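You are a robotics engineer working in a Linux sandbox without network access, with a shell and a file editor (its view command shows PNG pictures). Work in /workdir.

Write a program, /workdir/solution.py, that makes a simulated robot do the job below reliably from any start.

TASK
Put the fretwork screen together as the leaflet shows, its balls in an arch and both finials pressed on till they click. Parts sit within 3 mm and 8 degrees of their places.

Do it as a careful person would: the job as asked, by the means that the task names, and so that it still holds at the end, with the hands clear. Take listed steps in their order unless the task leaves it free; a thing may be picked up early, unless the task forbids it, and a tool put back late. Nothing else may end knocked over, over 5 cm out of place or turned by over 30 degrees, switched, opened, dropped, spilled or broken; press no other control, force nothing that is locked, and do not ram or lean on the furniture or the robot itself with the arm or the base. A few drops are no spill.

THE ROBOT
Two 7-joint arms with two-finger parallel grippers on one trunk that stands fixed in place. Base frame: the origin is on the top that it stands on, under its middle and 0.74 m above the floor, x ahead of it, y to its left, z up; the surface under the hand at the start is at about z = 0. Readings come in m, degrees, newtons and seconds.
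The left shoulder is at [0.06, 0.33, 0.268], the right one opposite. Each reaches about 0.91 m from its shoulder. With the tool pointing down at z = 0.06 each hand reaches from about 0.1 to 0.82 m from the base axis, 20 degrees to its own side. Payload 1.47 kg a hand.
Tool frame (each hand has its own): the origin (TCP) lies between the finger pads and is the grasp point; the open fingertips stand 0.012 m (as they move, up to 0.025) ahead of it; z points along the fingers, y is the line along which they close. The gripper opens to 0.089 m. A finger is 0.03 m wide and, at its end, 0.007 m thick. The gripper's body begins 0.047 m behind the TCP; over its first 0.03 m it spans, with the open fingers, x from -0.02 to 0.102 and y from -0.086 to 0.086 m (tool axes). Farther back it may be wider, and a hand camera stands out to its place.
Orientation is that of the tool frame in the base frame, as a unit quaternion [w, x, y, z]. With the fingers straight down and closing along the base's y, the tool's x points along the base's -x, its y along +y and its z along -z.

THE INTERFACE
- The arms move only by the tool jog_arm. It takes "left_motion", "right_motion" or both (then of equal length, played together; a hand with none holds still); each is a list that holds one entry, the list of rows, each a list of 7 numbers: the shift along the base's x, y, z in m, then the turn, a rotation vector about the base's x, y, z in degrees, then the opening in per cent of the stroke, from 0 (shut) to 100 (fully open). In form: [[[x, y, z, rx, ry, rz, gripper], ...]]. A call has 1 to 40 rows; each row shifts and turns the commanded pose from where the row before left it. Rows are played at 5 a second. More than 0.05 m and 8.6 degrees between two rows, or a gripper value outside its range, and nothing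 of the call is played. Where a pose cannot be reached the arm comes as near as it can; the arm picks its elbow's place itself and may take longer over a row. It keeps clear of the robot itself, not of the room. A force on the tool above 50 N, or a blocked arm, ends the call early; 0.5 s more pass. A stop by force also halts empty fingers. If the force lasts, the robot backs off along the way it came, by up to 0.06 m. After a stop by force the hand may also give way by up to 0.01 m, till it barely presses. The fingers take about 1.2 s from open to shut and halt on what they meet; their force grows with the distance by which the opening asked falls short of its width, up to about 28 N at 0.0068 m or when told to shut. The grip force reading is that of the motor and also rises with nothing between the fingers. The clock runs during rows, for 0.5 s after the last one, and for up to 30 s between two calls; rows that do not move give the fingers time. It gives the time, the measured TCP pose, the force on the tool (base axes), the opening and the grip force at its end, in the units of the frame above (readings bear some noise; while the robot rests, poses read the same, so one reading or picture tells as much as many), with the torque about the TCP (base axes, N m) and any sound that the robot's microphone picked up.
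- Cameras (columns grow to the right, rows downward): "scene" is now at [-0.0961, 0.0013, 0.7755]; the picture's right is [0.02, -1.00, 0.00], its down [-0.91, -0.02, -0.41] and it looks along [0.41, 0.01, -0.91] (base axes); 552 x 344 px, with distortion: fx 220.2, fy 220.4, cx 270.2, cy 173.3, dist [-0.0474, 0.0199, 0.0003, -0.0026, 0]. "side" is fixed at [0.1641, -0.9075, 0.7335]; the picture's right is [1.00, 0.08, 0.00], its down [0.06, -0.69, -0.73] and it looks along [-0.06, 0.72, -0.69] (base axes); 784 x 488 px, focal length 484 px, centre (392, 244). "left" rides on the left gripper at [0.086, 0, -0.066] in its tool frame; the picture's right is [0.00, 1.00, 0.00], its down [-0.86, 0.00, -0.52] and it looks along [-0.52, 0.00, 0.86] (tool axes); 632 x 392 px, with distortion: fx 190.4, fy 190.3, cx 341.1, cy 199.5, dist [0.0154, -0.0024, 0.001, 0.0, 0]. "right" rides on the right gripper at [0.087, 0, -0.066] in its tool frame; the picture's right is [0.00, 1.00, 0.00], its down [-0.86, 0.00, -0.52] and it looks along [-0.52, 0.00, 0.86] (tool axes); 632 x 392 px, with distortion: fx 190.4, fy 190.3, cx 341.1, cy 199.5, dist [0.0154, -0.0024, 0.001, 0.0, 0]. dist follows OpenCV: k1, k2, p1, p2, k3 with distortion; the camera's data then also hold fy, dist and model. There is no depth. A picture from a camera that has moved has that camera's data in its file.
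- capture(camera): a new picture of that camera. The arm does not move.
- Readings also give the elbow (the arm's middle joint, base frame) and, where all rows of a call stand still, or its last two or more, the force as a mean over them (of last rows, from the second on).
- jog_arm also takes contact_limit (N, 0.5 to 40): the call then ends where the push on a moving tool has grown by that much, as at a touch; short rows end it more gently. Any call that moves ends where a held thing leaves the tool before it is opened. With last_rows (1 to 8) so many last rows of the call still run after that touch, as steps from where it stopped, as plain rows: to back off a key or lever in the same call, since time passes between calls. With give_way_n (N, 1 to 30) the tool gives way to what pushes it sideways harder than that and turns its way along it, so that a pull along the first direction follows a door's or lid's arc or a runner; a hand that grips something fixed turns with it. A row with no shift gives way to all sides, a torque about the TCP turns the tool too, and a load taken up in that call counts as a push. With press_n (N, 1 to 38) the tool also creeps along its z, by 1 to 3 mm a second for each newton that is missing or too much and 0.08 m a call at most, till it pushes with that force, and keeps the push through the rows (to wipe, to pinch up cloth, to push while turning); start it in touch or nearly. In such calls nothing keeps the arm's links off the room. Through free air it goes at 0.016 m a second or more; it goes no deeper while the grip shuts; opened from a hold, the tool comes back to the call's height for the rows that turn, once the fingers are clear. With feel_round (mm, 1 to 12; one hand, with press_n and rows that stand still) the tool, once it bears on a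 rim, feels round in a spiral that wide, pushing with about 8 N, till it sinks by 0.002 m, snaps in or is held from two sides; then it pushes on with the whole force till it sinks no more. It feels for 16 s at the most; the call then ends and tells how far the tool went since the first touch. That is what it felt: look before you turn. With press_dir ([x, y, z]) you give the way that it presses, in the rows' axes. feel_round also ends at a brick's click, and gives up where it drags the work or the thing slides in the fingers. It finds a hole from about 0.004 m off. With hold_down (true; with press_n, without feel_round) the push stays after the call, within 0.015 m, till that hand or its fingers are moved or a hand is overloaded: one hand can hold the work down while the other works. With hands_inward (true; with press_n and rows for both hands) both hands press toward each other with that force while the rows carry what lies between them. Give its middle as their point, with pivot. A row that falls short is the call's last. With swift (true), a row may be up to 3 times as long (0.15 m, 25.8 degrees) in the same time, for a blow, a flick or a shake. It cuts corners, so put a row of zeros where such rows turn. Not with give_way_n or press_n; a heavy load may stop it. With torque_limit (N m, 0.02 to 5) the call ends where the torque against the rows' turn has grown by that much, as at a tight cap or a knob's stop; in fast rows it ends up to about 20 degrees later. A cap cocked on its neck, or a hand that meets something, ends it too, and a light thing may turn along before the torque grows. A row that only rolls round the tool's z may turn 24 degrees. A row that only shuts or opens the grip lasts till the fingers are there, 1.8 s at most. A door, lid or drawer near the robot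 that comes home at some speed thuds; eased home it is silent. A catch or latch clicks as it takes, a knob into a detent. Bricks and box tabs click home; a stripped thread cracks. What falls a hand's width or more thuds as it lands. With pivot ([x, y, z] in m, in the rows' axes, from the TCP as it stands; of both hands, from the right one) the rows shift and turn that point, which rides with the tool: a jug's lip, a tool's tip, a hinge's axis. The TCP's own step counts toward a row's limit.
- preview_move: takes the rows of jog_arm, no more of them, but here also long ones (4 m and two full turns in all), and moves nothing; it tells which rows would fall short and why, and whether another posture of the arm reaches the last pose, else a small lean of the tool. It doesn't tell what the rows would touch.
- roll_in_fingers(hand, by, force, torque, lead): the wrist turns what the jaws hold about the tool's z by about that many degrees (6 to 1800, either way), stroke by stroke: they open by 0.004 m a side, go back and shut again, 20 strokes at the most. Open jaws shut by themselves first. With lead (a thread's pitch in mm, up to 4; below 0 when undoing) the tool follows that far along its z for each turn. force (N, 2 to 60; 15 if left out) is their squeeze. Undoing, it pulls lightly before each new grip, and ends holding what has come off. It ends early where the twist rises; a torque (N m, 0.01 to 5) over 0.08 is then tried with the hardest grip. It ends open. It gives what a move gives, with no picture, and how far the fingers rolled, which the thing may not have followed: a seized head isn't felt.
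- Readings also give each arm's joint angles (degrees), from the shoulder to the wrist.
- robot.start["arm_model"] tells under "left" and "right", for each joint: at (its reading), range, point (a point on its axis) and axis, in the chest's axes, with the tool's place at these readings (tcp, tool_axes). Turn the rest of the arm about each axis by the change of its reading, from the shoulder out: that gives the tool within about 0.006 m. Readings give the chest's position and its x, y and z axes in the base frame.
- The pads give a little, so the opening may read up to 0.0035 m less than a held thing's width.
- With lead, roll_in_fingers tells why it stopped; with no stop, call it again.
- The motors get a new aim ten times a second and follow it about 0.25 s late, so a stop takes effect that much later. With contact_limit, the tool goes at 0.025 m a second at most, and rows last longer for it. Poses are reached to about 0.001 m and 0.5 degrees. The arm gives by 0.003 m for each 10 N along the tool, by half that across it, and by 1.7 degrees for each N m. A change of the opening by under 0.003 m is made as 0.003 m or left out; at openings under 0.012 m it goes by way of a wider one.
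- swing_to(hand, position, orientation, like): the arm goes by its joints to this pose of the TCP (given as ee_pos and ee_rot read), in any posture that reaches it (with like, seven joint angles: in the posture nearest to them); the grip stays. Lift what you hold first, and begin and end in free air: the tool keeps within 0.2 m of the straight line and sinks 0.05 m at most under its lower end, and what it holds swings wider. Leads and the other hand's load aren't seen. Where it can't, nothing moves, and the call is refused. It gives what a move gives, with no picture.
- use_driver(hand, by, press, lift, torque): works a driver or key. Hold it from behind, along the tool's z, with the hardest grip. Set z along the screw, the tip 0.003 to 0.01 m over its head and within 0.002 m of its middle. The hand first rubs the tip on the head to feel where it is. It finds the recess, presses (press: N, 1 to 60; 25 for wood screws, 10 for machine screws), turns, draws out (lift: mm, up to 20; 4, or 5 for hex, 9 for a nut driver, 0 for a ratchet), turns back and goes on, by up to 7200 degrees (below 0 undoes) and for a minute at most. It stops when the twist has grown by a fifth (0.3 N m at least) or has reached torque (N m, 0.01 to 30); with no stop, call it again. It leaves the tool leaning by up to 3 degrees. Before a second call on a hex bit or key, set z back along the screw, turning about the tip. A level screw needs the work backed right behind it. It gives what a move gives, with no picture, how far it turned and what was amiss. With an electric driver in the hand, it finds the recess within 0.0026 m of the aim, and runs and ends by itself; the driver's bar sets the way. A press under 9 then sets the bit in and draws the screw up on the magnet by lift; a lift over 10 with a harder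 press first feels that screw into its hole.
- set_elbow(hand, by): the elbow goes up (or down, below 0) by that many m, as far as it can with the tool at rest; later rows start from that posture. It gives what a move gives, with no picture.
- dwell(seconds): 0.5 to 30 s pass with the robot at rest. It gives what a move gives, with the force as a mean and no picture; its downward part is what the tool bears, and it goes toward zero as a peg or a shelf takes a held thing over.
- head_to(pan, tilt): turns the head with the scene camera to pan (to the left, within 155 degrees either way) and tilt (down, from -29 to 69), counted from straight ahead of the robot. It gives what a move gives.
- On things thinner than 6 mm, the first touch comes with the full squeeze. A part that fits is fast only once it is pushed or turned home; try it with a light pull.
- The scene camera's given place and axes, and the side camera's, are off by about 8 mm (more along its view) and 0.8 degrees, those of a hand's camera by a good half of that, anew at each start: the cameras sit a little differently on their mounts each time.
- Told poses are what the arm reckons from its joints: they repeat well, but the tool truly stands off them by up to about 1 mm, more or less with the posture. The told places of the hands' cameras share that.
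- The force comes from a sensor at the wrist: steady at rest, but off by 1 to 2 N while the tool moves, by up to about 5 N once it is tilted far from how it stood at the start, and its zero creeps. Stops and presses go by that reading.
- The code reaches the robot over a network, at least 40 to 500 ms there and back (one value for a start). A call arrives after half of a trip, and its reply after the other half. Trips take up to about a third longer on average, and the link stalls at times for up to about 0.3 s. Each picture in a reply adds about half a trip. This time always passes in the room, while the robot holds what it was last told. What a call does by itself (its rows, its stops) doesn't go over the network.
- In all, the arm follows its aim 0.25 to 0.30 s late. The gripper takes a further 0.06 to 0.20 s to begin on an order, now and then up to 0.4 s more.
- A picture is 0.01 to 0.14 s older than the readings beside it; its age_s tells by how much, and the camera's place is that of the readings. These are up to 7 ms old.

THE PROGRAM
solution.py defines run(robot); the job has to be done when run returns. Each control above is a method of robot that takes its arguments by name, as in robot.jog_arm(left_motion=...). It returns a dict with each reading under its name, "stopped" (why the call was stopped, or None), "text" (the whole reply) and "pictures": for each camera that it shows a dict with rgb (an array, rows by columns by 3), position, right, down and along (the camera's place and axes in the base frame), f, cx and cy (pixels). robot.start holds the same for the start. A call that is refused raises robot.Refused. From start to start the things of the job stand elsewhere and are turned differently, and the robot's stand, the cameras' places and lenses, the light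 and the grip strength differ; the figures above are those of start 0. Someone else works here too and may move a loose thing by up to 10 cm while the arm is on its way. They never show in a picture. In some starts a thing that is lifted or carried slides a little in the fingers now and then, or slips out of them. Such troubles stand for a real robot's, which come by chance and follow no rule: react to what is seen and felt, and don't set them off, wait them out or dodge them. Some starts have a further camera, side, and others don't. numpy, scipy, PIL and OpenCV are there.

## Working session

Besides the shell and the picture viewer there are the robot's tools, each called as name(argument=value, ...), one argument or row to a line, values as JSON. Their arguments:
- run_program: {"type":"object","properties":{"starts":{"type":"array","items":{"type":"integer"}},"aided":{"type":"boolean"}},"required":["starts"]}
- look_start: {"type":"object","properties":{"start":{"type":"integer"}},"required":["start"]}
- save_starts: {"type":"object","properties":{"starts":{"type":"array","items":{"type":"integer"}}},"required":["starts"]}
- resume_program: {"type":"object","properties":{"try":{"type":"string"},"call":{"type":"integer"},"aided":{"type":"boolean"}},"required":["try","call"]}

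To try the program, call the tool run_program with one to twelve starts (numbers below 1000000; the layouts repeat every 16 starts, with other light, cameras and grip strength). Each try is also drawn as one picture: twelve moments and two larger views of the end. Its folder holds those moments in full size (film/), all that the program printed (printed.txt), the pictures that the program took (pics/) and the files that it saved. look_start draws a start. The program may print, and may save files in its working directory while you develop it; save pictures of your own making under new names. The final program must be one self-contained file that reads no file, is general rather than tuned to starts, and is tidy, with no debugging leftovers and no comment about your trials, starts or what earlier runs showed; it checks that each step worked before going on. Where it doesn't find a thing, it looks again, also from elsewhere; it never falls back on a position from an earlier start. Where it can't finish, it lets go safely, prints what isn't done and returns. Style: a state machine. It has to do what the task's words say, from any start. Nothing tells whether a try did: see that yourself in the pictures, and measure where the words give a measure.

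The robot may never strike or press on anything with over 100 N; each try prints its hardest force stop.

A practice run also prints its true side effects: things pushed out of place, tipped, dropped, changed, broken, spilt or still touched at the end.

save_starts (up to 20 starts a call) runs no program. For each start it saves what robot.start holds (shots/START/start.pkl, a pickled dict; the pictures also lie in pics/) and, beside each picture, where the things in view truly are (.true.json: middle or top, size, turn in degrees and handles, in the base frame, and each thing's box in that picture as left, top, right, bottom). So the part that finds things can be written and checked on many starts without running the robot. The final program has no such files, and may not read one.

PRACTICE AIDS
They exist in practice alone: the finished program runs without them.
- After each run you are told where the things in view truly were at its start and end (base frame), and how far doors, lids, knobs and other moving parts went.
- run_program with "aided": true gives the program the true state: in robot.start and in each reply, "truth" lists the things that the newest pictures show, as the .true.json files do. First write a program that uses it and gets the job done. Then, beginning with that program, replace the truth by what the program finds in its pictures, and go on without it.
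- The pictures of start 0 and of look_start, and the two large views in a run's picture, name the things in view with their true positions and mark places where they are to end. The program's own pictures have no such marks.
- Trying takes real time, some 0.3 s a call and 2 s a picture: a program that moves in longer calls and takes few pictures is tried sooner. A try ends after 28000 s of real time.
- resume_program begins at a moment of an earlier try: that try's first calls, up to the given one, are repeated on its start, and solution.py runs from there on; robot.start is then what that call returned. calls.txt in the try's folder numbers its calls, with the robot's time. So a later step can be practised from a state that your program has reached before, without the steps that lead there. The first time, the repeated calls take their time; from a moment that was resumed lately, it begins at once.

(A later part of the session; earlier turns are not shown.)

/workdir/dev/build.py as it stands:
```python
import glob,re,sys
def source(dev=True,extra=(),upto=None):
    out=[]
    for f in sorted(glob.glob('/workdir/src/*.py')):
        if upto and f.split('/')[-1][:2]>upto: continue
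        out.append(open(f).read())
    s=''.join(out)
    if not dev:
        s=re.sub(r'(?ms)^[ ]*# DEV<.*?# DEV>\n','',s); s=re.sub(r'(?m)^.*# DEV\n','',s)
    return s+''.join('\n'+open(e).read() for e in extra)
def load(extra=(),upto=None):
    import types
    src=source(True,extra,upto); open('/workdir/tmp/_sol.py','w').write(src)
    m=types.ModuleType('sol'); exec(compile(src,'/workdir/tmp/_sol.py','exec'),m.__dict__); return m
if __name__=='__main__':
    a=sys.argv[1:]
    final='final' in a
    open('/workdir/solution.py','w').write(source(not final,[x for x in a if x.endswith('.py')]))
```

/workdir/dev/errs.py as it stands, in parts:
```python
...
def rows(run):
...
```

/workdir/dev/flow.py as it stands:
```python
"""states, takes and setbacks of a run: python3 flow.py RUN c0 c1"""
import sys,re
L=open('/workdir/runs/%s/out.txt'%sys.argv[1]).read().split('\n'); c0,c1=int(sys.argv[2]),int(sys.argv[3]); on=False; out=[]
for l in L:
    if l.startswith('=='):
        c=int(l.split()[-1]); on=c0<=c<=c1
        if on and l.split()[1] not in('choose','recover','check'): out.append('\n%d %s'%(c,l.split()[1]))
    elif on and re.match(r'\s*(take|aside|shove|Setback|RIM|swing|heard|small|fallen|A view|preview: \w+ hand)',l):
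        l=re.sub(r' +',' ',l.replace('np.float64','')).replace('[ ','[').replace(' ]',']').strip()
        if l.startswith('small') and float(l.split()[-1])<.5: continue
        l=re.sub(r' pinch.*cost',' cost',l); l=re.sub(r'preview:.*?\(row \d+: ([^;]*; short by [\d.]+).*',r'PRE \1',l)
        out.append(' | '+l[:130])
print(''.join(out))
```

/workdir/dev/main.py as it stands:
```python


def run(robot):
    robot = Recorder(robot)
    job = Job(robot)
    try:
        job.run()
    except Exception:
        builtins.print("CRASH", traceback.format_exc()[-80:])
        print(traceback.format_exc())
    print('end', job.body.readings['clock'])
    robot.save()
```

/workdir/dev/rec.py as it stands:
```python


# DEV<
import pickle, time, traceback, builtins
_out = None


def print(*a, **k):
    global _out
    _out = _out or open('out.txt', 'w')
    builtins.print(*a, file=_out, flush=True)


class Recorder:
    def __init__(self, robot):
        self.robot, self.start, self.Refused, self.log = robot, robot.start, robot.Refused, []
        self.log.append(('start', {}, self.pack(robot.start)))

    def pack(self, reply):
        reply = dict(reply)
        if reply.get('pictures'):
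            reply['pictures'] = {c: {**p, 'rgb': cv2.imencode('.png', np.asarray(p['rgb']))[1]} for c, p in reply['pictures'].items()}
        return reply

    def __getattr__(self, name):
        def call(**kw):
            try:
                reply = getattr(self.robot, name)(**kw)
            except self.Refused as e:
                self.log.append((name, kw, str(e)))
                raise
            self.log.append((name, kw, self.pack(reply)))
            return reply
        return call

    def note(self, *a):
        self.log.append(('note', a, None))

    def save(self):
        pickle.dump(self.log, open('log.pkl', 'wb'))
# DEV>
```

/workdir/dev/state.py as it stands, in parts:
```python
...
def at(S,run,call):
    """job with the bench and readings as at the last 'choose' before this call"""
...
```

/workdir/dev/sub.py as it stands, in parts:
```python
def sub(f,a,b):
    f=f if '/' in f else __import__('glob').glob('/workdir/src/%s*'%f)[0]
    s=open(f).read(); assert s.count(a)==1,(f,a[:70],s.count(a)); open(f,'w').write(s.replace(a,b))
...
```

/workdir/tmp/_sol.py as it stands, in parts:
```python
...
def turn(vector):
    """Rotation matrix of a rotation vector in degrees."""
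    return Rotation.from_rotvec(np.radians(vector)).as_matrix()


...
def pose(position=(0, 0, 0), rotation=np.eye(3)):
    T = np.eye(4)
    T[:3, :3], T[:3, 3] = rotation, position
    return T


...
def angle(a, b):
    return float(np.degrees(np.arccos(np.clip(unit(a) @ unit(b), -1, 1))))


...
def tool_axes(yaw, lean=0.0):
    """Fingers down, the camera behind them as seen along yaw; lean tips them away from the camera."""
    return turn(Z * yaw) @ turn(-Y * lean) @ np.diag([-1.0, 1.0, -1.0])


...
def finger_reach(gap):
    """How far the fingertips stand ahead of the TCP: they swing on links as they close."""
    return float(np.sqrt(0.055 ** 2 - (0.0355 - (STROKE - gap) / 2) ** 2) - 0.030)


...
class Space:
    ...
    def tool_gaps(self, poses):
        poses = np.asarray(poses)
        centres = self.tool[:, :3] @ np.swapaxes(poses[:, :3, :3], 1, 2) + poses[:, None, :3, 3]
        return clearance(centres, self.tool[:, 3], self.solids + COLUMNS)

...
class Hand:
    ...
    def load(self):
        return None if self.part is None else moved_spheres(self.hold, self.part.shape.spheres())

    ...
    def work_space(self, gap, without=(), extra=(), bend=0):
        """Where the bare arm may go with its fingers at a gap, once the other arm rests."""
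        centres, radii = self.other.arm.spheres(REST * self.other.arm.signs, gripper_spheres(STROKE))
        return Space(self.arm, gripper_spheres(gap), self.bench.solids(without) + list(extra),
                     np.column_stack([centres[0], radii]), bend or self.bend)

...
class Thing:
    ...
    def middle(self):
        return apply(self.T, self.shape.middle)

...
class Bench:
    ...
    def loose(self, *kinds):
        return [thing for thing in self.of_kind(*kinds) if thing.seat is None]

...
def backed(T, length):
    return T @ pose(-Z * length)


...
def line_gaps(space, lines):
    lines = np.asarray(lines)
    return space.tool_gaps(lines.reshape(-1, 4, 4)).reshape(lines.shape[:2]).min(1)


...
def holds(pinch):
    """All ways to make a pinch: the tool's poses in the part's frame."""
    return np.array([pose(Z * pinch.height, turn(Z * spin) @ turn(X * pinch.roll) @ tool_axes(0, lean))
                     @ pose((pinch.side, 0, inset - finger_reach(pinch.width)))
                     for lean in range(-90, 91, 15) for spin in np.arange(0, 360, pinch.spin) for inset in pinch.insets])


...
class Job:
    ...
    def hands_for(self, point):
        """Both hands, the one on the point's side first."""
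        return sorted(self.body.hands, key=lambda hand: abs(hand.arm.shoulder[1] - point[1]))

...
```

```bash
cd /workdir; cat src/10_arm.py
```

```text
# ----------------------------------------------------------------------------- the arms

STROKE = 0.0887
PALM = 0.047
UPPER_ARM = np.array([0.0525, 0, 0.293])
FOREARM = np.array([-0.0775, 0, 0.3425])
WRIST = np.array([-0.076, 0, 0.247])
HALF_TURN = np.diag([-1.0, -1.0, 1.0])
LINKS = [   # of the right arm, each in its joint's frame; the left arm is its mirror image
    np.vstack([(0, 0, -0.283, 0.08), beads([(0, 0, -0.25), (0, 0, -0.04)], 0.051, 0.03), beads([(0, -0.012, 0), (0, 0.03, 0)], 0.053)]),
    np.vstack([beads([(0, 0.086, 0), (0, 0.086, 0.105), (0, 0, 0.105)], 0.052), beads([(0, 0, 0.14), (0, 0, 0.22)], 0.048)]),
    beads([(0, 0, 0.25), (0.0525, -0.03, 0.293), (0.0525, 0.03, 0.293)], 0.05),
    beads([(0, -0.086, 0), (-0.0775, -0.078, 0.085), (-0.0775, 0, 0.085), (-0.0775, 0, 0.17)], 0.047),
    beads([(0, 0, -0.15), (0, -0.05, -0.07), (0, -0.05, 0), (0, 0.03, 0)], 0.042),
    beads([(-0.035, 0.005, 0), (-0.076, 0, 0), (-0.076, 0, 0.085)], 0.043)]
MAST = [rod((0, 0, -0.1), (0, 0, 0.02), 0.056), rod((0, 0, 0), (0, 0, 0.11), 0.036),
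        slab((-0.1, -0.028, 0.09), (0.076, 0.028, 0.135)), rod((0, 0, 0.12), (-0.05, 0, 0.72), 0.03),
        Solid(pose((-0.08, 0, 0.8)), radius=0.11)]
COLUMNS = [rod((0.076, y, 0.055), (0.076, y, top), radius)     # that carry the arms, as wide as the controller takes them
           for y in (-0.33, 0.33) for top, radius in ((0.07, 0.068), (0.268, 0.058))]


def finger_reach(gap):
    """How far the fingertips stand ahead of the TCP: they swing on links as they close."""
    return float(np.sqrt(0.055 ** 2 - (0.0355 - (STROKE - gap) / 2) ** 2) - 0.030)


def gripper_spheres(gap):
    """The gripper in the tool frame, with a margin that grows away from the fingertips."""
    tip, spheres = finger_reach(gap), []
    knuckle = [np.interp(gap, (0, 0.036, 0.053, STROKE), v) for v in ((0.044, 0.06, 0.067, 0.078), (-0.042, -0.047, -0.052, -0.067))]
    for s in (-1, 1):
        spheres += [(x, s * (gap / 2 + 0.0035), tip - back, 0.004)
                    for x in (-0.0115, -0.004, 0.004, 0.0115) for back in (0.0035, 0.011, 0.019, 0.028, 0.038)]
        spheres += [(x, s * (gap / 2 + 0.007), tip - back, 0.007) for x in (-0.004, 0.004) for back in (0.017, 0.027, 0.037)]
        spheres += [(0, s * y, z, 0.013) for y, z in np.linspace((gap / 2 + 0.011, tip - 0.047), knuckle, 4)]
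        spheres += [(x, s * y, -0.06, 0.016) for x in (-0.012, 0.012) for y in (0.012, 0.037)]
        spheres += [(0, s * 0.026, -0.082, 0.033), (0, s * 0.018, -0.108, 0.041), (0, s * 0.012, -0.14, 0.044),
                    (-0.044, s * 0.016, -0.094, 0.024), (-0.044, s * 0.016, -0.114, 0.024)]
    return np.array(spheres + [(0.092, 0, -0.078, 0.025), (0.068, 0, -0.098, 0.014), (0.05, 0, -0.11, 0.014)])


def axis_turns(axis, radians):
    c, s = np.cos(radians), np.sin(radians)
    o, i = np.zeros_like(c), np.ones_like(c)
    rows = [c, o, s, o, i, o, -s, o, c] if axis == 'y' else [c, -s, o, s, c, o, o, o, i]
    return np.stack(rows, -1).reshape(np.shape(radians) + (3, 3))


class Arm:
    """Kinematics and shape of one arm.  Postures are rows of seven joint angles."""

    def __init__(self, side, start):
        model = start['arm_model'][side]
        self.shoulder = np.array(start['chest position']) + model['point'][0]
        self.limits = np.array(model['range'], float)
        self.mirror = -1 if side == 'left' else 1
        self.signs = np.array([self.mirror, 1] * 3 + [self.mirror])
        self.links = [spheres * [1, self.mirror, 1, 1] for spheres in LINKS]
        self.link_of = np.concatenate([np.full(len(s), i) for i, s in enumerate(self.links)])

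    def frames(self, postures):
        """Origins and axes of the six links and the tool."""
        q = np.radians(np.atleast_2d(postures) * self.signs)
        axes = list(itertools.accumulate((axis_turns('zy'[i % 2], q[:, i]) for i in range(7)), np.matmul))
        shoulder = np.broadcast_to(self.shoulder, (len(q), 3))
        elbow = shoulder + axes[2] @ UPPER_ARM
        wrist = elbow + axes[3] @ FOREARM
        origins = [shoulder, shoulder, shoulder, elbow, wrist, wrist, wrist + axes[5] @ WRIST]
        return np.stack(origins, 1), np.stack(axes[:6] + [axes[6] @ HALF_TURN], 1)

    def tool(self, posture):
        origins, axes = self.frames(posture)
        return pose(origins[0, 6], axes[0, 6])

    def slack(self, postures):
        return np.minimum(postures - self.limits[:, 0], self.limits[:, 1] - postures).min(-1)

    def droop(self, postures):
        """How far the elbow is below the heights at which a swing ends in the posture asked for."""
        return np.maximum(self.shoulder[2] + 0.22 - self.frames(postures)[0][:, 3, 2], 0)

    def postures(self, T):
        """All postures that reach a pose, in closed form for a grid of last-joint angles."""
        q7 = np.radians(np.arange(-170, 171, 2.5))
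        R6 = T[:3, :3] @ HALF_TURN @ axis_turns('z', -q7)
        wrist = T[:3, 3] - self.shoulder - R6 @ WRIST
        upper, fore, found = np.linalg.norm(UPPER_ARM), np.linalg.norm(FOREARM), []
        with np.errstate(invalid='ignore'):
            q4 = (np.arccos(((wrist ** 2).sum(1) - upper ** 2 - fore ** 2) / (2 * upper * fore))
                  + np.arcsin(UPPER_ARM[0] / upper) - np.arcsin(FOREARM[0] / fore))
            seen6 = np.einsum('nji,nj->ni', R6, wrist)
            spread = np.arccos((axis_turns('y', -q4) @ UPPER_ARM + FOREARM)[:, 2] / np.hypot(seen6[:, 0], seen6[:, 2]))
        for bend, s in itertools.product((1, -1), repeat=2):
            q6 = np.arctan2(-seen6[:, 0], seen6[:, 2]) + bend * spread
            R5 = R6 @ axis_turns('y', -q6)
            seen5 = np.einsum('nji,nj->ni', R5, wrist)
            q5 = np.arctan2(seen5[:, 1], -seen5[:, 0])
            R3 = R5 @ axis_turns('z', -q5) @ axis_turns('y', -q4)
            found.append(np.column_stack([np.arctan2(s * R3[:, 1, 2], s * R3[:, 0, 2]), s * np.arccos(np.clip(R3[:, 2, 2], -1, 1)),
                                          np.arctan2(s * R3[:, 2, 1], -s * R3[:, 2, 0]), q4, q5, q6, q7]))
        q = (np.degrees(np.vstack(found)) * self.signs - self.limits[:, 0]) % 360 + self.limits[:, 0]
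        return q[self.slack(q) > 3]

    def follow(self, postures, line):
        """Postures along a line of poses when the joints move as little as they can, as in a jog.

        Returns (starts, poses, 7), with NaN where the line is lost."""
        q, path = np.array(np.atleast_2d(postures), float), []
        for T in line:
            for _ in range(3):
                origins, axes = self.frames(q)
                pivots = np.stack([axes[:, i, :, 1 if i % 2 else 2] for i in range(7)], 1) * self.signs[:, None]
                J = np.concatenate([np.cross(pivots, origins[:, 6:] - origins), pivots], 2)
                miss = np.hstack([T[:3, 3] - origins[:, 6], 0.5 * np.cross(axes[:, 6], T[:3, :3], axis=-2).sum(-1)])
                step = J @ np.linalg.solve(np.swapaxes(J, 1, 2) @ J + 1e-6 * np.eye(6), miss[..., None])
                q = q + np.degrees(np.clip(step[..., 0], -0.2, 0.2))
            path.append(np.where(np.abs(miss).max(1, keepdims=True) < 1e-3, q, np.nan))
        return np.stack(path, 1)

    def spheres(self, postures, tool):
        origins, axes = self.frames(postures)
        groups = self.links + [tool]
        centres = [origins[:, None, i] + s[:, :3] @ np.swapaxes(axes[:, i], 1, 2) for i, s in enumerate(groups)]
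        return np.concatenate(centres, 1), np.concatenate([s[:, 3] for s in groups])

    def own_gap(self, centres, radii):
        """Least gap between links of this arm that can meet."""
        link = np.r_[self.link_of, np.full(len(radii) - len(self.link_of), 6)]
        clear_of_wrist = np.arange(len(radii)) >= len(self.link_of) - 1
        pairs = ((link == 0, link >= 3), ((link == 1) | (link == 2), link >= 5), (link == 3, clear_of_wrist))
        return np.min([sphere_gap(centres[:, a], radii[a], centres[:, b], radii[b]) for a, b in pairs], 0)


def lazy_route(costs, is_clear, verdicts, tries=60):
    """The cheapest clear way from node 0 to node 1, or None; a leg is checked only where it would be used."""
    for (i, j), clear in verdicts.items():
        costs[i, j] *= clear
    for _ in range(tries):
        reach, before = dijkstra(costs, indices=0, return_predecessors=True)
        if not np.isfinite(reach[1]):
            break
        way = [1]
        while way[0]:
            way.insert(0, before[way[0]])
        for i, j in zip(way, way[1:]):
            if (i, j) not in verdicts:
                verdicts[i, j] = verdicts[j, i] = is_clear(i, j)
            if not verdicts[i, j]:
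                costs[i, j] = costs[j, i] = 0
                break
        else:
            return way
    return None


class Space:
    """Where one arm may go, given its tool's shape, the obstacles and the other arm.

    bend: the side to which the wrist has to stay bent, since a swing with a load cannot take it across."""
    LINK_MARGIN = 0.006
    TRAVEL_MARGIN = 0.012
    WEIGHTS = np.array([1.0, 1.0, 1.0, 1.0, 0.7, 0.7, 0.5])

    def __init__(self, arm, tool, solids, other, bend):
        self.arm, self.tool, self.solids, self.other, self.bend = arm, tool, solids, other, bend
        self.random = np.random.default_rng(0)

    def tool_gaps(self, poses):
        poses = np.asarray(poses)
        centres = self.tool[:, :3] @ np.swapaxes(poses[:, :3, :3], 1, 2) + poses[:, None, :3, 3]
        return clearance(centres, self.tool[:, 3], self.solids + COLUMNS)

    def gaps(self, postures, with_tool=True):
        """Clearance of each posture; that of the tool from the room may be left out."""
        centres, radii = self.arm.spheres(postures, self.tool)
        moving = slice(len(self.arm.links[0]), len(radii) if with_tool else len(self.arm.link_of))
        grown = radii + self.LINK_MARGIN * (np.arange(len(radii)) < len(self.arm.link_of))
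        gaps = np.minimum(clearance(centres[:, moving], grown[moving], self.solids), self.arm.own_gap(centres, radii) - self.LINK_MARGIN)
        if self.bend:
            gaps = np.minimum(gaps, 0.002 * (self.bend * np.atleast_2d(postures)[:, 5] - 22))
        low, high = centres.min((0, 1)) - 0.16, centres.max((0, 1)) + 0.16
        near = self.other[np.all((self.other[:, :3] > low) & (self.other[:, :3] < high), 1)]
        if len(near):
            gaps = np.minimum(gaps, sphere_gap(centres, grown, near[:, :3], near[:, 3]) - self.LINK_MARGIN)
        return gaps

    def effort(self, a, b):
        return np.linalg.norm((a - b) * self.WEIGHTS, axis=-1)

    def line_gap(self, posture, poses, with_tool=True):
        """Clearance of a jog through the poses; below zero too if a joint would run out."""
        path = self.arm.follow(posture, line_through(poses))[0]
        if not np.all(self.arm.slack(path) > 1):
            return -1.0
        return float(self.gaps(path, with_tool).min())

    def postures_for(self, poses, near):
        """Postures for the first pose from which a jog leads through the others, and their costs."""
        line = line_through(poses[::-1], 0.025, 10)
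        ends = self.arm.postures(line[0])
        if len(ends):
            gaps = self.gaps(ends, False)
            ends = ends[gaps > 0]
            ends = ends[np.argsort(self.strain(ends, gaps[gaps > 0]) + self.effort(ends, near))[:60:4]]
        if len(ends):
            paths = self.arm.follow(ends, line)
            paths = paths[np.all(self.arm.slack(paths) > 3, 1)]
            if len(paths):
                flat = paths.reshape(-1, 7)
                gaps = self.gaps(flat, False)
                strain = np.where(gaps > 0, self.strain(flat, gaps), np.inf).reshape(len(paths), -1).max(1)
                costs = strain + self.effort(paths[:, -1], near)
                return [(costs[i], paths[i, -1]) for i in np.argsort(costs) if np.isfinite(costs[i])]
        return []

    def strain(self, postures, gaps):
        """What speaks against a posture, in degrees of joint travel that it is worth to avoid it."""
        if not len(postures):
            return np.zeros(0)
        return (6000 * np.maximum(0.025 - gaps, 0) + 4 * np.maximum(15 - self.arm.slack(postures), 0)
                + 1500 * self.arm.droop(postures) + 4 * np.maximum(45 - postures[:, 3], 0))

    def tool_is_clear(self, poses, ends):
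        """Whether the tool has room at each pose; margins shrink towards the ends of its way."""
        need = [gap - 0.001 + 0.15 * np.linalg.norm(poses[:, :3, 3] - T[:3, 3], axis=1) for T, gap in ends]
        return self.tool_gaps(poses) >= np.minimum(np.min(need, 0), self.TRAVEL_MARGIN)

    def arches(self, here, there):
        """Clear ways for the tool, as poses to pass: straight if it can, then higher and higher."""
        ends = list(zip((here, there), self.tool_gaps([here, there])))
        for lift, bulge in ((None, 0), (0, 0), (0.04, 0), (0.09, 0), (0.15, 0), (0.04, 0.08), (0.15, 0.08), (0.23, 0.04)):
            via = []
            if lift is not None:
                via = [shifted(T, Z * (max(here[2, 3], there[2, 3]) + lift - T[2, 3])) for T in (here, there)]
                via.insert(1, shifted(between(*via, 0.5), X * bulge))
            if self.tool_is_clear(line_through([here, *via, there], 0.012, 6), ends).all():
                yield via + [there]

    def low_way(self, here, there):
        """A way that takes a load round things rather than high over them, or None."""
        ends = list(zip((here, there), self.tool_gaps([here, there])))
        low, high = sorted((here[2, 3], there[2, 3]))
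        nodes = np.array([shifted(T, aside + Z * (height - T[2, 3])) for T in (here, there) for height in (low + 0.03, high, high + 0.09)
                          for aside in (0 * X, *(0.07 * ring(12)), *(0.14 * ring(12)))])
        nodes = np.concatenate([[here, there], nodes[self.tool_is_clear(nodes, ends)]])
        places, rises = nodes[:, :3, 3], nodes[:, 2, 3] - low
        costs = np.linalg.norm(places[:, None] - places, axis=-1) * (1 + 8 * (rises[:, None] + rises)) + 0.05
        way = lazy_route(costs, lambda i, j: self.tool_is_clear(line_through(nodes[[i, j]], 0.012, 6), ends).all(), {}, 400)
        return way and list(nodes[way[1:]])

    def swing_is_clear(self, a, b, ends):
        """Whether the joints can go straight from a to b; margins shrink towards the route's ends."""
        path = np.linspace(a, b, int(np.abs(b - a).sum() / 5) + 3)
        for postures in (path[2::5], path):
            need = np.min([gap - 0.001 + 0.0004 * self.effort(postures, end) for end, gap in ends], 0)
            if np.any(self.gaps(postures) < np.minimum(need, self.TRAVEL_MARGIN)):
                return False
        return True

    def route(self, start, goal):
        """Postures to swing through, found on a roadmap that grows as needed."""
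        nodes, verdicts = np.array([start, goal], float), {}
        ends = list(zip(nodes, self.gaps(nodes)))
        for spread in (0, 12, 25, 45, 70):
            if spread:
                more = start + self.random.uniform(0, 1, (80, 1)) * (goal - start) + self.random.normal(0, spread, (80, 7))
                more = more[(self.arm.slack(more) > 4) & (self.arm.droop(more) == 0)]
                nodes = np.vstack([nodes, more[self.gaps(more) > self.TRAVEL_MARGIN]]) if len(more) else nodes
            way = lazy_route(self.effort(nodes[:, None], nodes[None]) + 25,
                             lambda i, j: self.swing_is_clear(nodes[i], nodes[j], ends), verdicts)
            if way:
                return [q for i, j in zip(way, way[1:]) for q in self.gentle_steps(nodes[i], nodes[j])]
        return None

    def gentle_steps(self, a, b):
        """Split a swing till the tool stays near the straight line and a load turns little, as the controller demands."""
        track, axes = (frames[:, 6] for frames in self.arm.frames(np.linspace(a, b, 12)))
        stray = np.linalg.norm(track - np.linspace(track[0], track[-1], 12), axis=1).max()
        twist = np.linalg.norm(turn_between(axes[:-1], axes[1:]), axis=1).sum() if self.bend else 0
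        if stray < 0.14 and twist < 120 and track[:, 2].min() > min(track[0, 2], track[-1, 2]) - 0.035:
            return [b]
        return self.gentle_steps(a, (a + b) / 2) + self.gentle_steps((a + b) / 2, b)
```

```bash
cd /workdir; grep -n "finial\|'ball'\|top rail" src/20_shapes.py; cd dev; python3 flow.py 025_start10 437 2000 | cut -c1-260 | head -20;  python3 flow.py 025_start3 419 2000 | cut -c1-260 | head -30
```

```text
147:    'ball': Shape('pale', [Turned([(17.8 * np.cos(a), 16 + 18.15 * np.sin(a)) for a in np.linspace(-1.079, 1.079, 13)])],
149:    'finial': Shape('pale', [Turned([(12.2, 0), (13, 15), (12.4, 17), (12.5, 23), (11.1, 29), (8.1, 35), (2.5, 40)])],
153:    'top rail': Shape('red', [Squared(360, 36, 0, 18, 0.008)], [round_hole(x, 16, 6.5) for x in SPINDLE_HOLES + POST_HOLES]),

437 fetch | take finial right lean 90 cost 279 opening 0.048 z [0.06 0.02 -1.] yaw 22 q [4. -46. -57. 165. -44. 52. -35.]
448 place
461 press | heard snap
476 free | shove finial right cost 283 from [0.125 -0.225 0.012] by [0.019 0.005 0.] z [0.11 -0.41 -0.91]
483 search | small finial [0.1254 -0.2236 0.0119] 96 0.77
497 free | shove finial right cost 291 from [0.125 -0.224 0.012] by [0.019 0.005 0.] z [0.1 -0.41 -0.91]
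504 search | small finial [0.1263 -0.2234 0.0121] 95 0.74
517 free | shove finial right cost 307 from [0.126 -0.223 0.012] by [0.02 0.004 0.] z [0.08 -0.42 -0.91]
524 search | small finial [0.1267 -0.2225 0.0121] 96 0.78
538 free | shove finial right cost 322 from [0.127 -0.222 0.012] by [0.02 0.002 0.] z [0.05 -0.42 -0.91]
545 search | swing refused [82. -26. 7. 175. 5. 66. 3.] | swing refused [82. -29. 15. 176. 11. 66. -31.] | small finial [0.128 -0.2227 0.012] 95 0.75
560 free | shove finial right cost 328 from [0.128 -0.223 0.012] by [0.017 0.011 0.] z [0.24 -0.35 -0.91]
567 search | small finial [0.1286 -0.222 0.0122] 96 0.78
579 free | shove finial right cost 339 from [0.129 -0.222 0.012] by [0.016 0.011 0.] z [0.24 -0.35 -0.91]
589 search | small finial [0.1348 -0.2179 0.0119] 96 0.78
606 free | shove finial right cost 351 from [0.135 -0.218 0.012] by [0.002 -0.02 0.] z [0.42 0.04 -0.91]
614 search | small finial [0.1369 -0.2311 0.0122] 106 0.82
627 free | Setback: there is no room to grip the finial
628 search | small finial [0.137 -0.231 0.0121] 106 0.86

419 place
433 fetch | take ball right lean 15 cost 204 opening 0.057 z [-0.23 0.07 -0.97] yaw 165 q [52. -50. -59. 163. -37. 70. -135.]
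445 place
459 fetch | take ball right lean 0 cost 209 opening 0.057 z [0.01 0.01 -1.] yaw 165 q [35. -42. -63. 161. -47. 52. -153.]
471 place
486 fetch | take ball right lean 0 cost 243 opening 0.057 z [0.01 -0.01 -1.] yaw 15 q [11. -59. -59. 167. -53. 66. -17.]
497 place
511 fetch | take ball right lean 15 cost 242 opening 0.057 z [-0.18 0.19 -0.97] yaw 135 q [43. 23. -96. 142. 24. 58. 153.]
524 place
539 fetch | take top rail left lean 0 cost 46 opening 0.058 z [0. -0. -1.] yaw -91 q [-25. 16. 56. 131. -20. 42. -45.]
550 place
567 fetch | take finial right lean 90 cost 251 opening 0.048 z [0.13 -0.01 -0.99] yaw -6 q [-32. -85. -67. 177. -63. 80. -30.]
578 place
597 press | heard snap
614 free | shove finial right cost 269 from [0.114 -0.416 0.013] by [0.019 0.035 0.] z [-0.37 0.2 -0.91]
620 search | small finial [0.1273 -0.383 0.0119] 96 0.84
633 free | Setback: there is no room to grip the finial
634 search | small finial [0.1273 -0.3828 0.0122] 97 0.84
646 free | Setback: there is no room to grip the finial
647 search | small finial [0.1276 -0.3829 0.0122] 97 0.84
659 free | Setback: there is no room to grip the finial
660 search | small finial [0.1275 -0.3831 0.012] 96 0.85
672 free | Setback: there is no room to grip the finial
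673 search | small finial [0.1273 -0.3827 0.0118] 97 0.82
685 free | Setback: there is no room to grip the finial
686 search | small finial [0.1274 -0.3832 0.0119] 97 0.83
698 free | Setback: there is no room to grip the finial
699 search | small finial [0.1273 -0.3829 0.012] 97 0.87
711 free | Setback: there is no room to grip the finial
```

```bash
cd /workdir/dev; cat > broad.py <<'EOF'
"""python3 broad.py RUN CALL x y : best clearance over a broad family of pinches"""
from state import *
import sys
S=__import__('build').load()
job=at(S,sys.argv[1],int(sys.argv[2])); x,y=map(float,sys.argv[3:5]); B=job.bench
part=min(B.loose(*S.PART_KINDS),key=lambda t:np.linalg.norm(t.middle[:2]-(x,y)))
print(part.kind,part.middle.round(4),part.T[:3,2].round(2),part.tilt)
print([(t.kind,t.middle.round(3).tolist()) for t in B.things if np.linalg.norm(t.middle-part.middle)<.13])
hand=job.hands_for(part.middle)[0]
rng=np.random.default_rng(0)
for label,without in (('all',[]),('no loose',[t for t in B.loose(*S.PART_KINDS) if t is not part])):
  for width,roll in ((.026,0),(.04,90)):
    sp=hand.work_space(width+.006,[part]+without); rows=[]; Ts=[]
    for i in range(30000):
        lean=rng.uniform(-180,180); spin=rng.uniform(0,360); h=rng.uniform(.008,.022) if not roll else .02; side=rng.uniform(-.01,.01); inset=rng.uniform(.003,.009)
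        T=part.T@S.pose(S.Z*h,S.turn(S.Z*spin)@S.turn(S.X*roll)@S.tool_axes(0,lean))@S.pose((side,0,inset-S.finger_reach(width)))
        if T[2,2]<-.3: Ts.append(T); rows.append((round(S.angle(T[:3,2],-S.Z)),round(np.degrees(np.arcsin(T[2,1]))),round(h,3),round(side,3),round(inset,4),T[:3,2].round(2).tolist()))
    Ts=np.array(Ts); g=np.concatenate([sp.tool_gaps(Ts[i:i+1000]) for i in range(0,len(Ts),1000)])
    o=np.argsort(-g)[:150]
    lg=S.line_gaps(sp,[[S.backed(Ts[i],b) for b in np.linspace(0,.06,5)] for i in o])
    print(label,width,(lg>.0015).sum())
    for k in np.argsort(-lg)[:4]: print('   ',round(1000*lg[k],1),rows[o[k]])
EOF
python3 broad.py 025_start10 78 0.125 -0.224; python3 broad.py 025_start3 204 0.114 -0.416
```

```text
finial [ 0.125  -0.2246  0.0121] [-0.26 -0.96 -0.13] 97.58443998214487
[('peg', [0.19, -0.311, 0.017]), ('ball', [0.174, -0.282, 0.029]), ('finial', [0.125, -0.225, 0.012])]
all 0.026 114
    6.5 (13, -8, 0.009, -0.01, 0.0038, [-0.18, -0.14, -0.97])
    6.5 (10, 0, 0.009, 0.006, 0.0038, [-0.04, -0.17, -0.98])
    6.2 (10, -10, 0.008, 0.01, 0.0037, [-0.17, 0.06, -0.98])
    6.1 (24, -1, 0.021, -0.007, 0.0032, [-0.13, -0.39, -0.91])
all 0.04 0
    -2.4 (42, -8, 0.02, -0.001, 0.0031, [-0.61, 0.27, -0.75])
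    -2.5 (40, -8, 0.02, 0.001, 0.0031, [-0.59, 0.26, -0.76])
    -2.6 (41, -8, 0.02, -0.0, 0.0034, [-0.59, 0.27, -0.76])
    -2.7 (40, -8, 0.02, 0.001, 0.0036, [-0.59, 0.26, -0.77])
no loose 0.026 138
    7.3 (50, 1, 0.012, 0.009, 0.0031, [-0.21, -0.73, -0.65])
    6.8 (18, -2, 0.016, -0.008, 0.0035, [-0.12, -0.29, -0.95])
    6.7 (30, -1, 0.009, -0.006, 0.0033, [-0.14, -0.47, -0.87])
    6.7 (15, -1, 0.021, -0.01, 0.0043, [-0.08, -0.24, -0.97])
no loose 0.04 0
    -2.0 (42, -8, 0.02, -0.0, 0.0031, [-0.61, 0.27, -0.75])
    -2.4 (42, -8, 0.02, -0.002, 0.0038, [-0.62, 0.27, -0.74])
    -2.6 (43, -8, 0.02, -0.001, 0.0036, [-0.62, 0.27, -0.74])
    -2.7 (44, -8, 0.02, -0.003, 0.0031, [-0.63, 0.27, -0.72])
finial [ 0.1137 -0.416   0.0125] [-0.87  0.48 -0.14] 98.10518406583425
[('board', [0.229, -0.41, 0.006]), ('peg', [0.189, -0.509, 0.017]), ('peg', [0.189, -0.443, 0.017]), ('peg', [0.189, -0.377, 0.017]), ('peg', [0.189, -0.311, 0.017]), ('finial', [0.114, -0.416, 0.013]), ('finial', [0.129, -0.523, 0.012])]
all 0.026 76
    6.7 (21, -5, 0.008, -0.009, 0.005, [-0.28, 0.23, -0.93])
    6.6 (48, 0, 0.012, 0.01, 0.0066, [-0.65, 0.36, -0.67])
    6.0 (46, -3, 0.018, 0.008, 0.0031, [-0.65, 0.31, -0.7])
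    5.5 (23, 2, 0.013, -0.004, 0.0042, [-0.35, 0.15, -0.92])
all 0.04 1
    1.6 (39, -8, 0.02, -0.005, 0.0032, [0.39, 0.49, -0.78])
    1.4 (41, -8, 0.02, -0.005, 0.0035, [0.41, 0.52, -0.75])
    1.4 (40, -8, 0.02, -0.005, 0.003, [0.4, 0.5, -0.77])
    1.4 (32, -8, 0.02, -0.004, 0.0037, [0.36, 0.4, -0.84])
no loose 0.026 108
    7.5 (32, 1, 0.009, -0.007, 0.0037, [-0.47, 0.24, -0.85])
    6.2 (20, -2, 0.01, -0.008, 0.003, [-0.29, 0.19, -0.94])
    6.0 (24, -2, 0.016, -0.004, 0.003, [-0.34, 0.22, -0.92])
    5.8 (33, 6, 0.015, -0.009, 0.0038, [-0.52, 0.19, -0.84])
no loose 0.04 0
    1.5 (37, -8, 0.02, -0.004, 0.0032, [0.38, 0.46, -0.8])
    1.3 (31, -8, 0.02, -0.004, 0.0033, [0.35, 0.37, -0.86])
    1.3 (37, -8, 0.02, -0.005, 0.0037, [0.38, 0.46, -0.8])
    1.3 (33, -8, 0.02, -0.005, 0.0035, [0.36, 0.41, -0.84])
```

```bash
cd /workdir/dev; cat sub.py; cat costs.py; python3 - <<'EOF'
from sub import *
sub('70',"for lean in range(-90, 91, 15) for spin","for lean in range(-150, 151, 15) for spin")
EOF
python3 costs.py 025_start3 025_start10 025_start12 025_start11 024_start5 025_start8 025_start15 025_start13
```

```text
def sub(f,a,b):
    f=f if '/' in f else __import__('glob').glob('/workdir/src/%s*'%f)[0]
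    s=open(f).read(); assert s.count(a)==1,(f,a[:70],s.count(a)); open(f,'w').write(s.replace(a,b))
def between(f,a,z,b):
    """replace from a up to (not including) z"""
    f=f if '/' in f else __import__('glob').glob('/workdir/src/%s*'%f)[0]
    s=open(f).read(); assert s.count(a)==1,(f,a[:70],s.count(a)); i=s.index(a); j=s.index(z,i+len(a)) if z else len(s); open(f,'w').write(s[:i]+b+s[j:])
"""plan costs of all small parts with the finished screen"""
from state import *
import time
S=build.load()
for run in sys.argv[1:]:
    job=at(S,run,79 if run[-2:] not in ("11","15") else 105); B=job.bench; out=[]
    for p in B.loose('top rail',*S.SMALL_PARTS):
        hands=job.hands_for(p.middle); t=time.time()
        a=[S.plan(h,p,extra=B.finished_screen()) for h in hands]; c=min([x.cost for x in a if x],default=np.inf)
        s='%s(%.2f,%.2f)%.0f'%(p.kind[0],*p.middle[:2],c)
        if c>200:
            b=[min([x.cost for x in (S.plan(h,p,tight=tt) for h in hands) if x],default=np.inf) for tt in(0,1)]; s+='[now %.0f tight %.0f %.0fs]'%(*b,time.time()-t)
        out.append(s)
    print(run,' '.join(out),flush=True)
025_start3 t(0.26,-0.04)inf[now inf tight 169 0s] b(0.33,-0.44)190 b(0.12,-0.25)inf[now 232 tight 232 1s] f(0.11,-0.42)389[now 389 tight 389 0s] b(0.24,-0.58)168 b(0.26,-0.32)156 b(0.25,-0.49)155 f(0.13,-0.52)163
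025_start10 t(0.32,-0.02)70 b(0.30,-0.24)157 b(0.33,-0.55)164 b(0.15,-0.58)170 b(0.17,-0.28)239[now 188 tight 188 3s] b(0.12,-0.50)191 f(0.13,-0.22)inf[now 292 tight 455 0s] f(0.26,-0.52)237[now 237 tight 228 1s]
025_start12 t(0.31,-0.15)50 b(0.33,-0.46)196 f(0.23,-0.66)169 b(0.34,-0.54)186 b(0.35,-0.65)160 b(0.14,-0.69)163 b(0.11,-0.61)155 f(0.09,-0.46)344[now 344 tight 344 1s]
025_start11 t(0.31,-0.09)50 b(0.31,-0.32)163 b(0.32,-0.54)188 b(0.12,-0.42)inf[now inf tight 433 1s] b(0.11,-0.59)162 b(0.27,-0.68)164 f(0.11,-0.46)inf[now inf tight 295 0s] f(0.25,-0.62)197
024_start5 t(0.30,-0.11)67 b(0.34,-0.42)153 b(0.34,-0.48)167 f(0.14,-0.55)inf[now inf tight 380 0s] b(0.18,-0.66)193 b(0.20,-0.37)258[now 162 tight 162 1s] b(0.11,-0.63)153 f(0.27,-0.67)258[now 258 tight 258 0s]
025_start8 t(0.43,0.15)76 f(0.10,-0.13)274[now 191 tight 191 1s] b(0.09,0.07)269[now 150 tight 151 2s] b(0.23,-0.20)142 b(0.17,-0.36)328[now 328 tight 255 1s] b(0.12,-0.25)inf[now 246 tight 261 1s] b(0.23,-0.49)167 f(0.32,-0.41)193
025_start15 t(0.28,0.14)inf[now 65 tight 55 0s] b(0.35,0.16)151 b(0.34,-0.21)162 b(0.26,-0.35)197 b(0.09,-0.06)296[now 174 tight 174 2s] b(0.10,-0.23)302[now 293 tight 338 2s] f(0.09,-0.17)268[now 268 tight 259 1s] f(0.22,-0.28)226[now 226 tight 226 1s]
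025_start13 t(0.26,-0.16)inf[now inf tight 155 0s] b(0.13,-0.19)253[now 249 tight 249 2s] b(0.34,-0.55)164 f(0.11,-0.47)301[now 301 tight 221 1s] f(0.35,-0.32)191 b(0.11,-0.62)167 b(0.25,-0.41)154 b(0.19,-0.58)163
```

```bash
cd /workdir; python3 dev/build.py dev/rec.py dev/main.py
```

```text
(no output)
```

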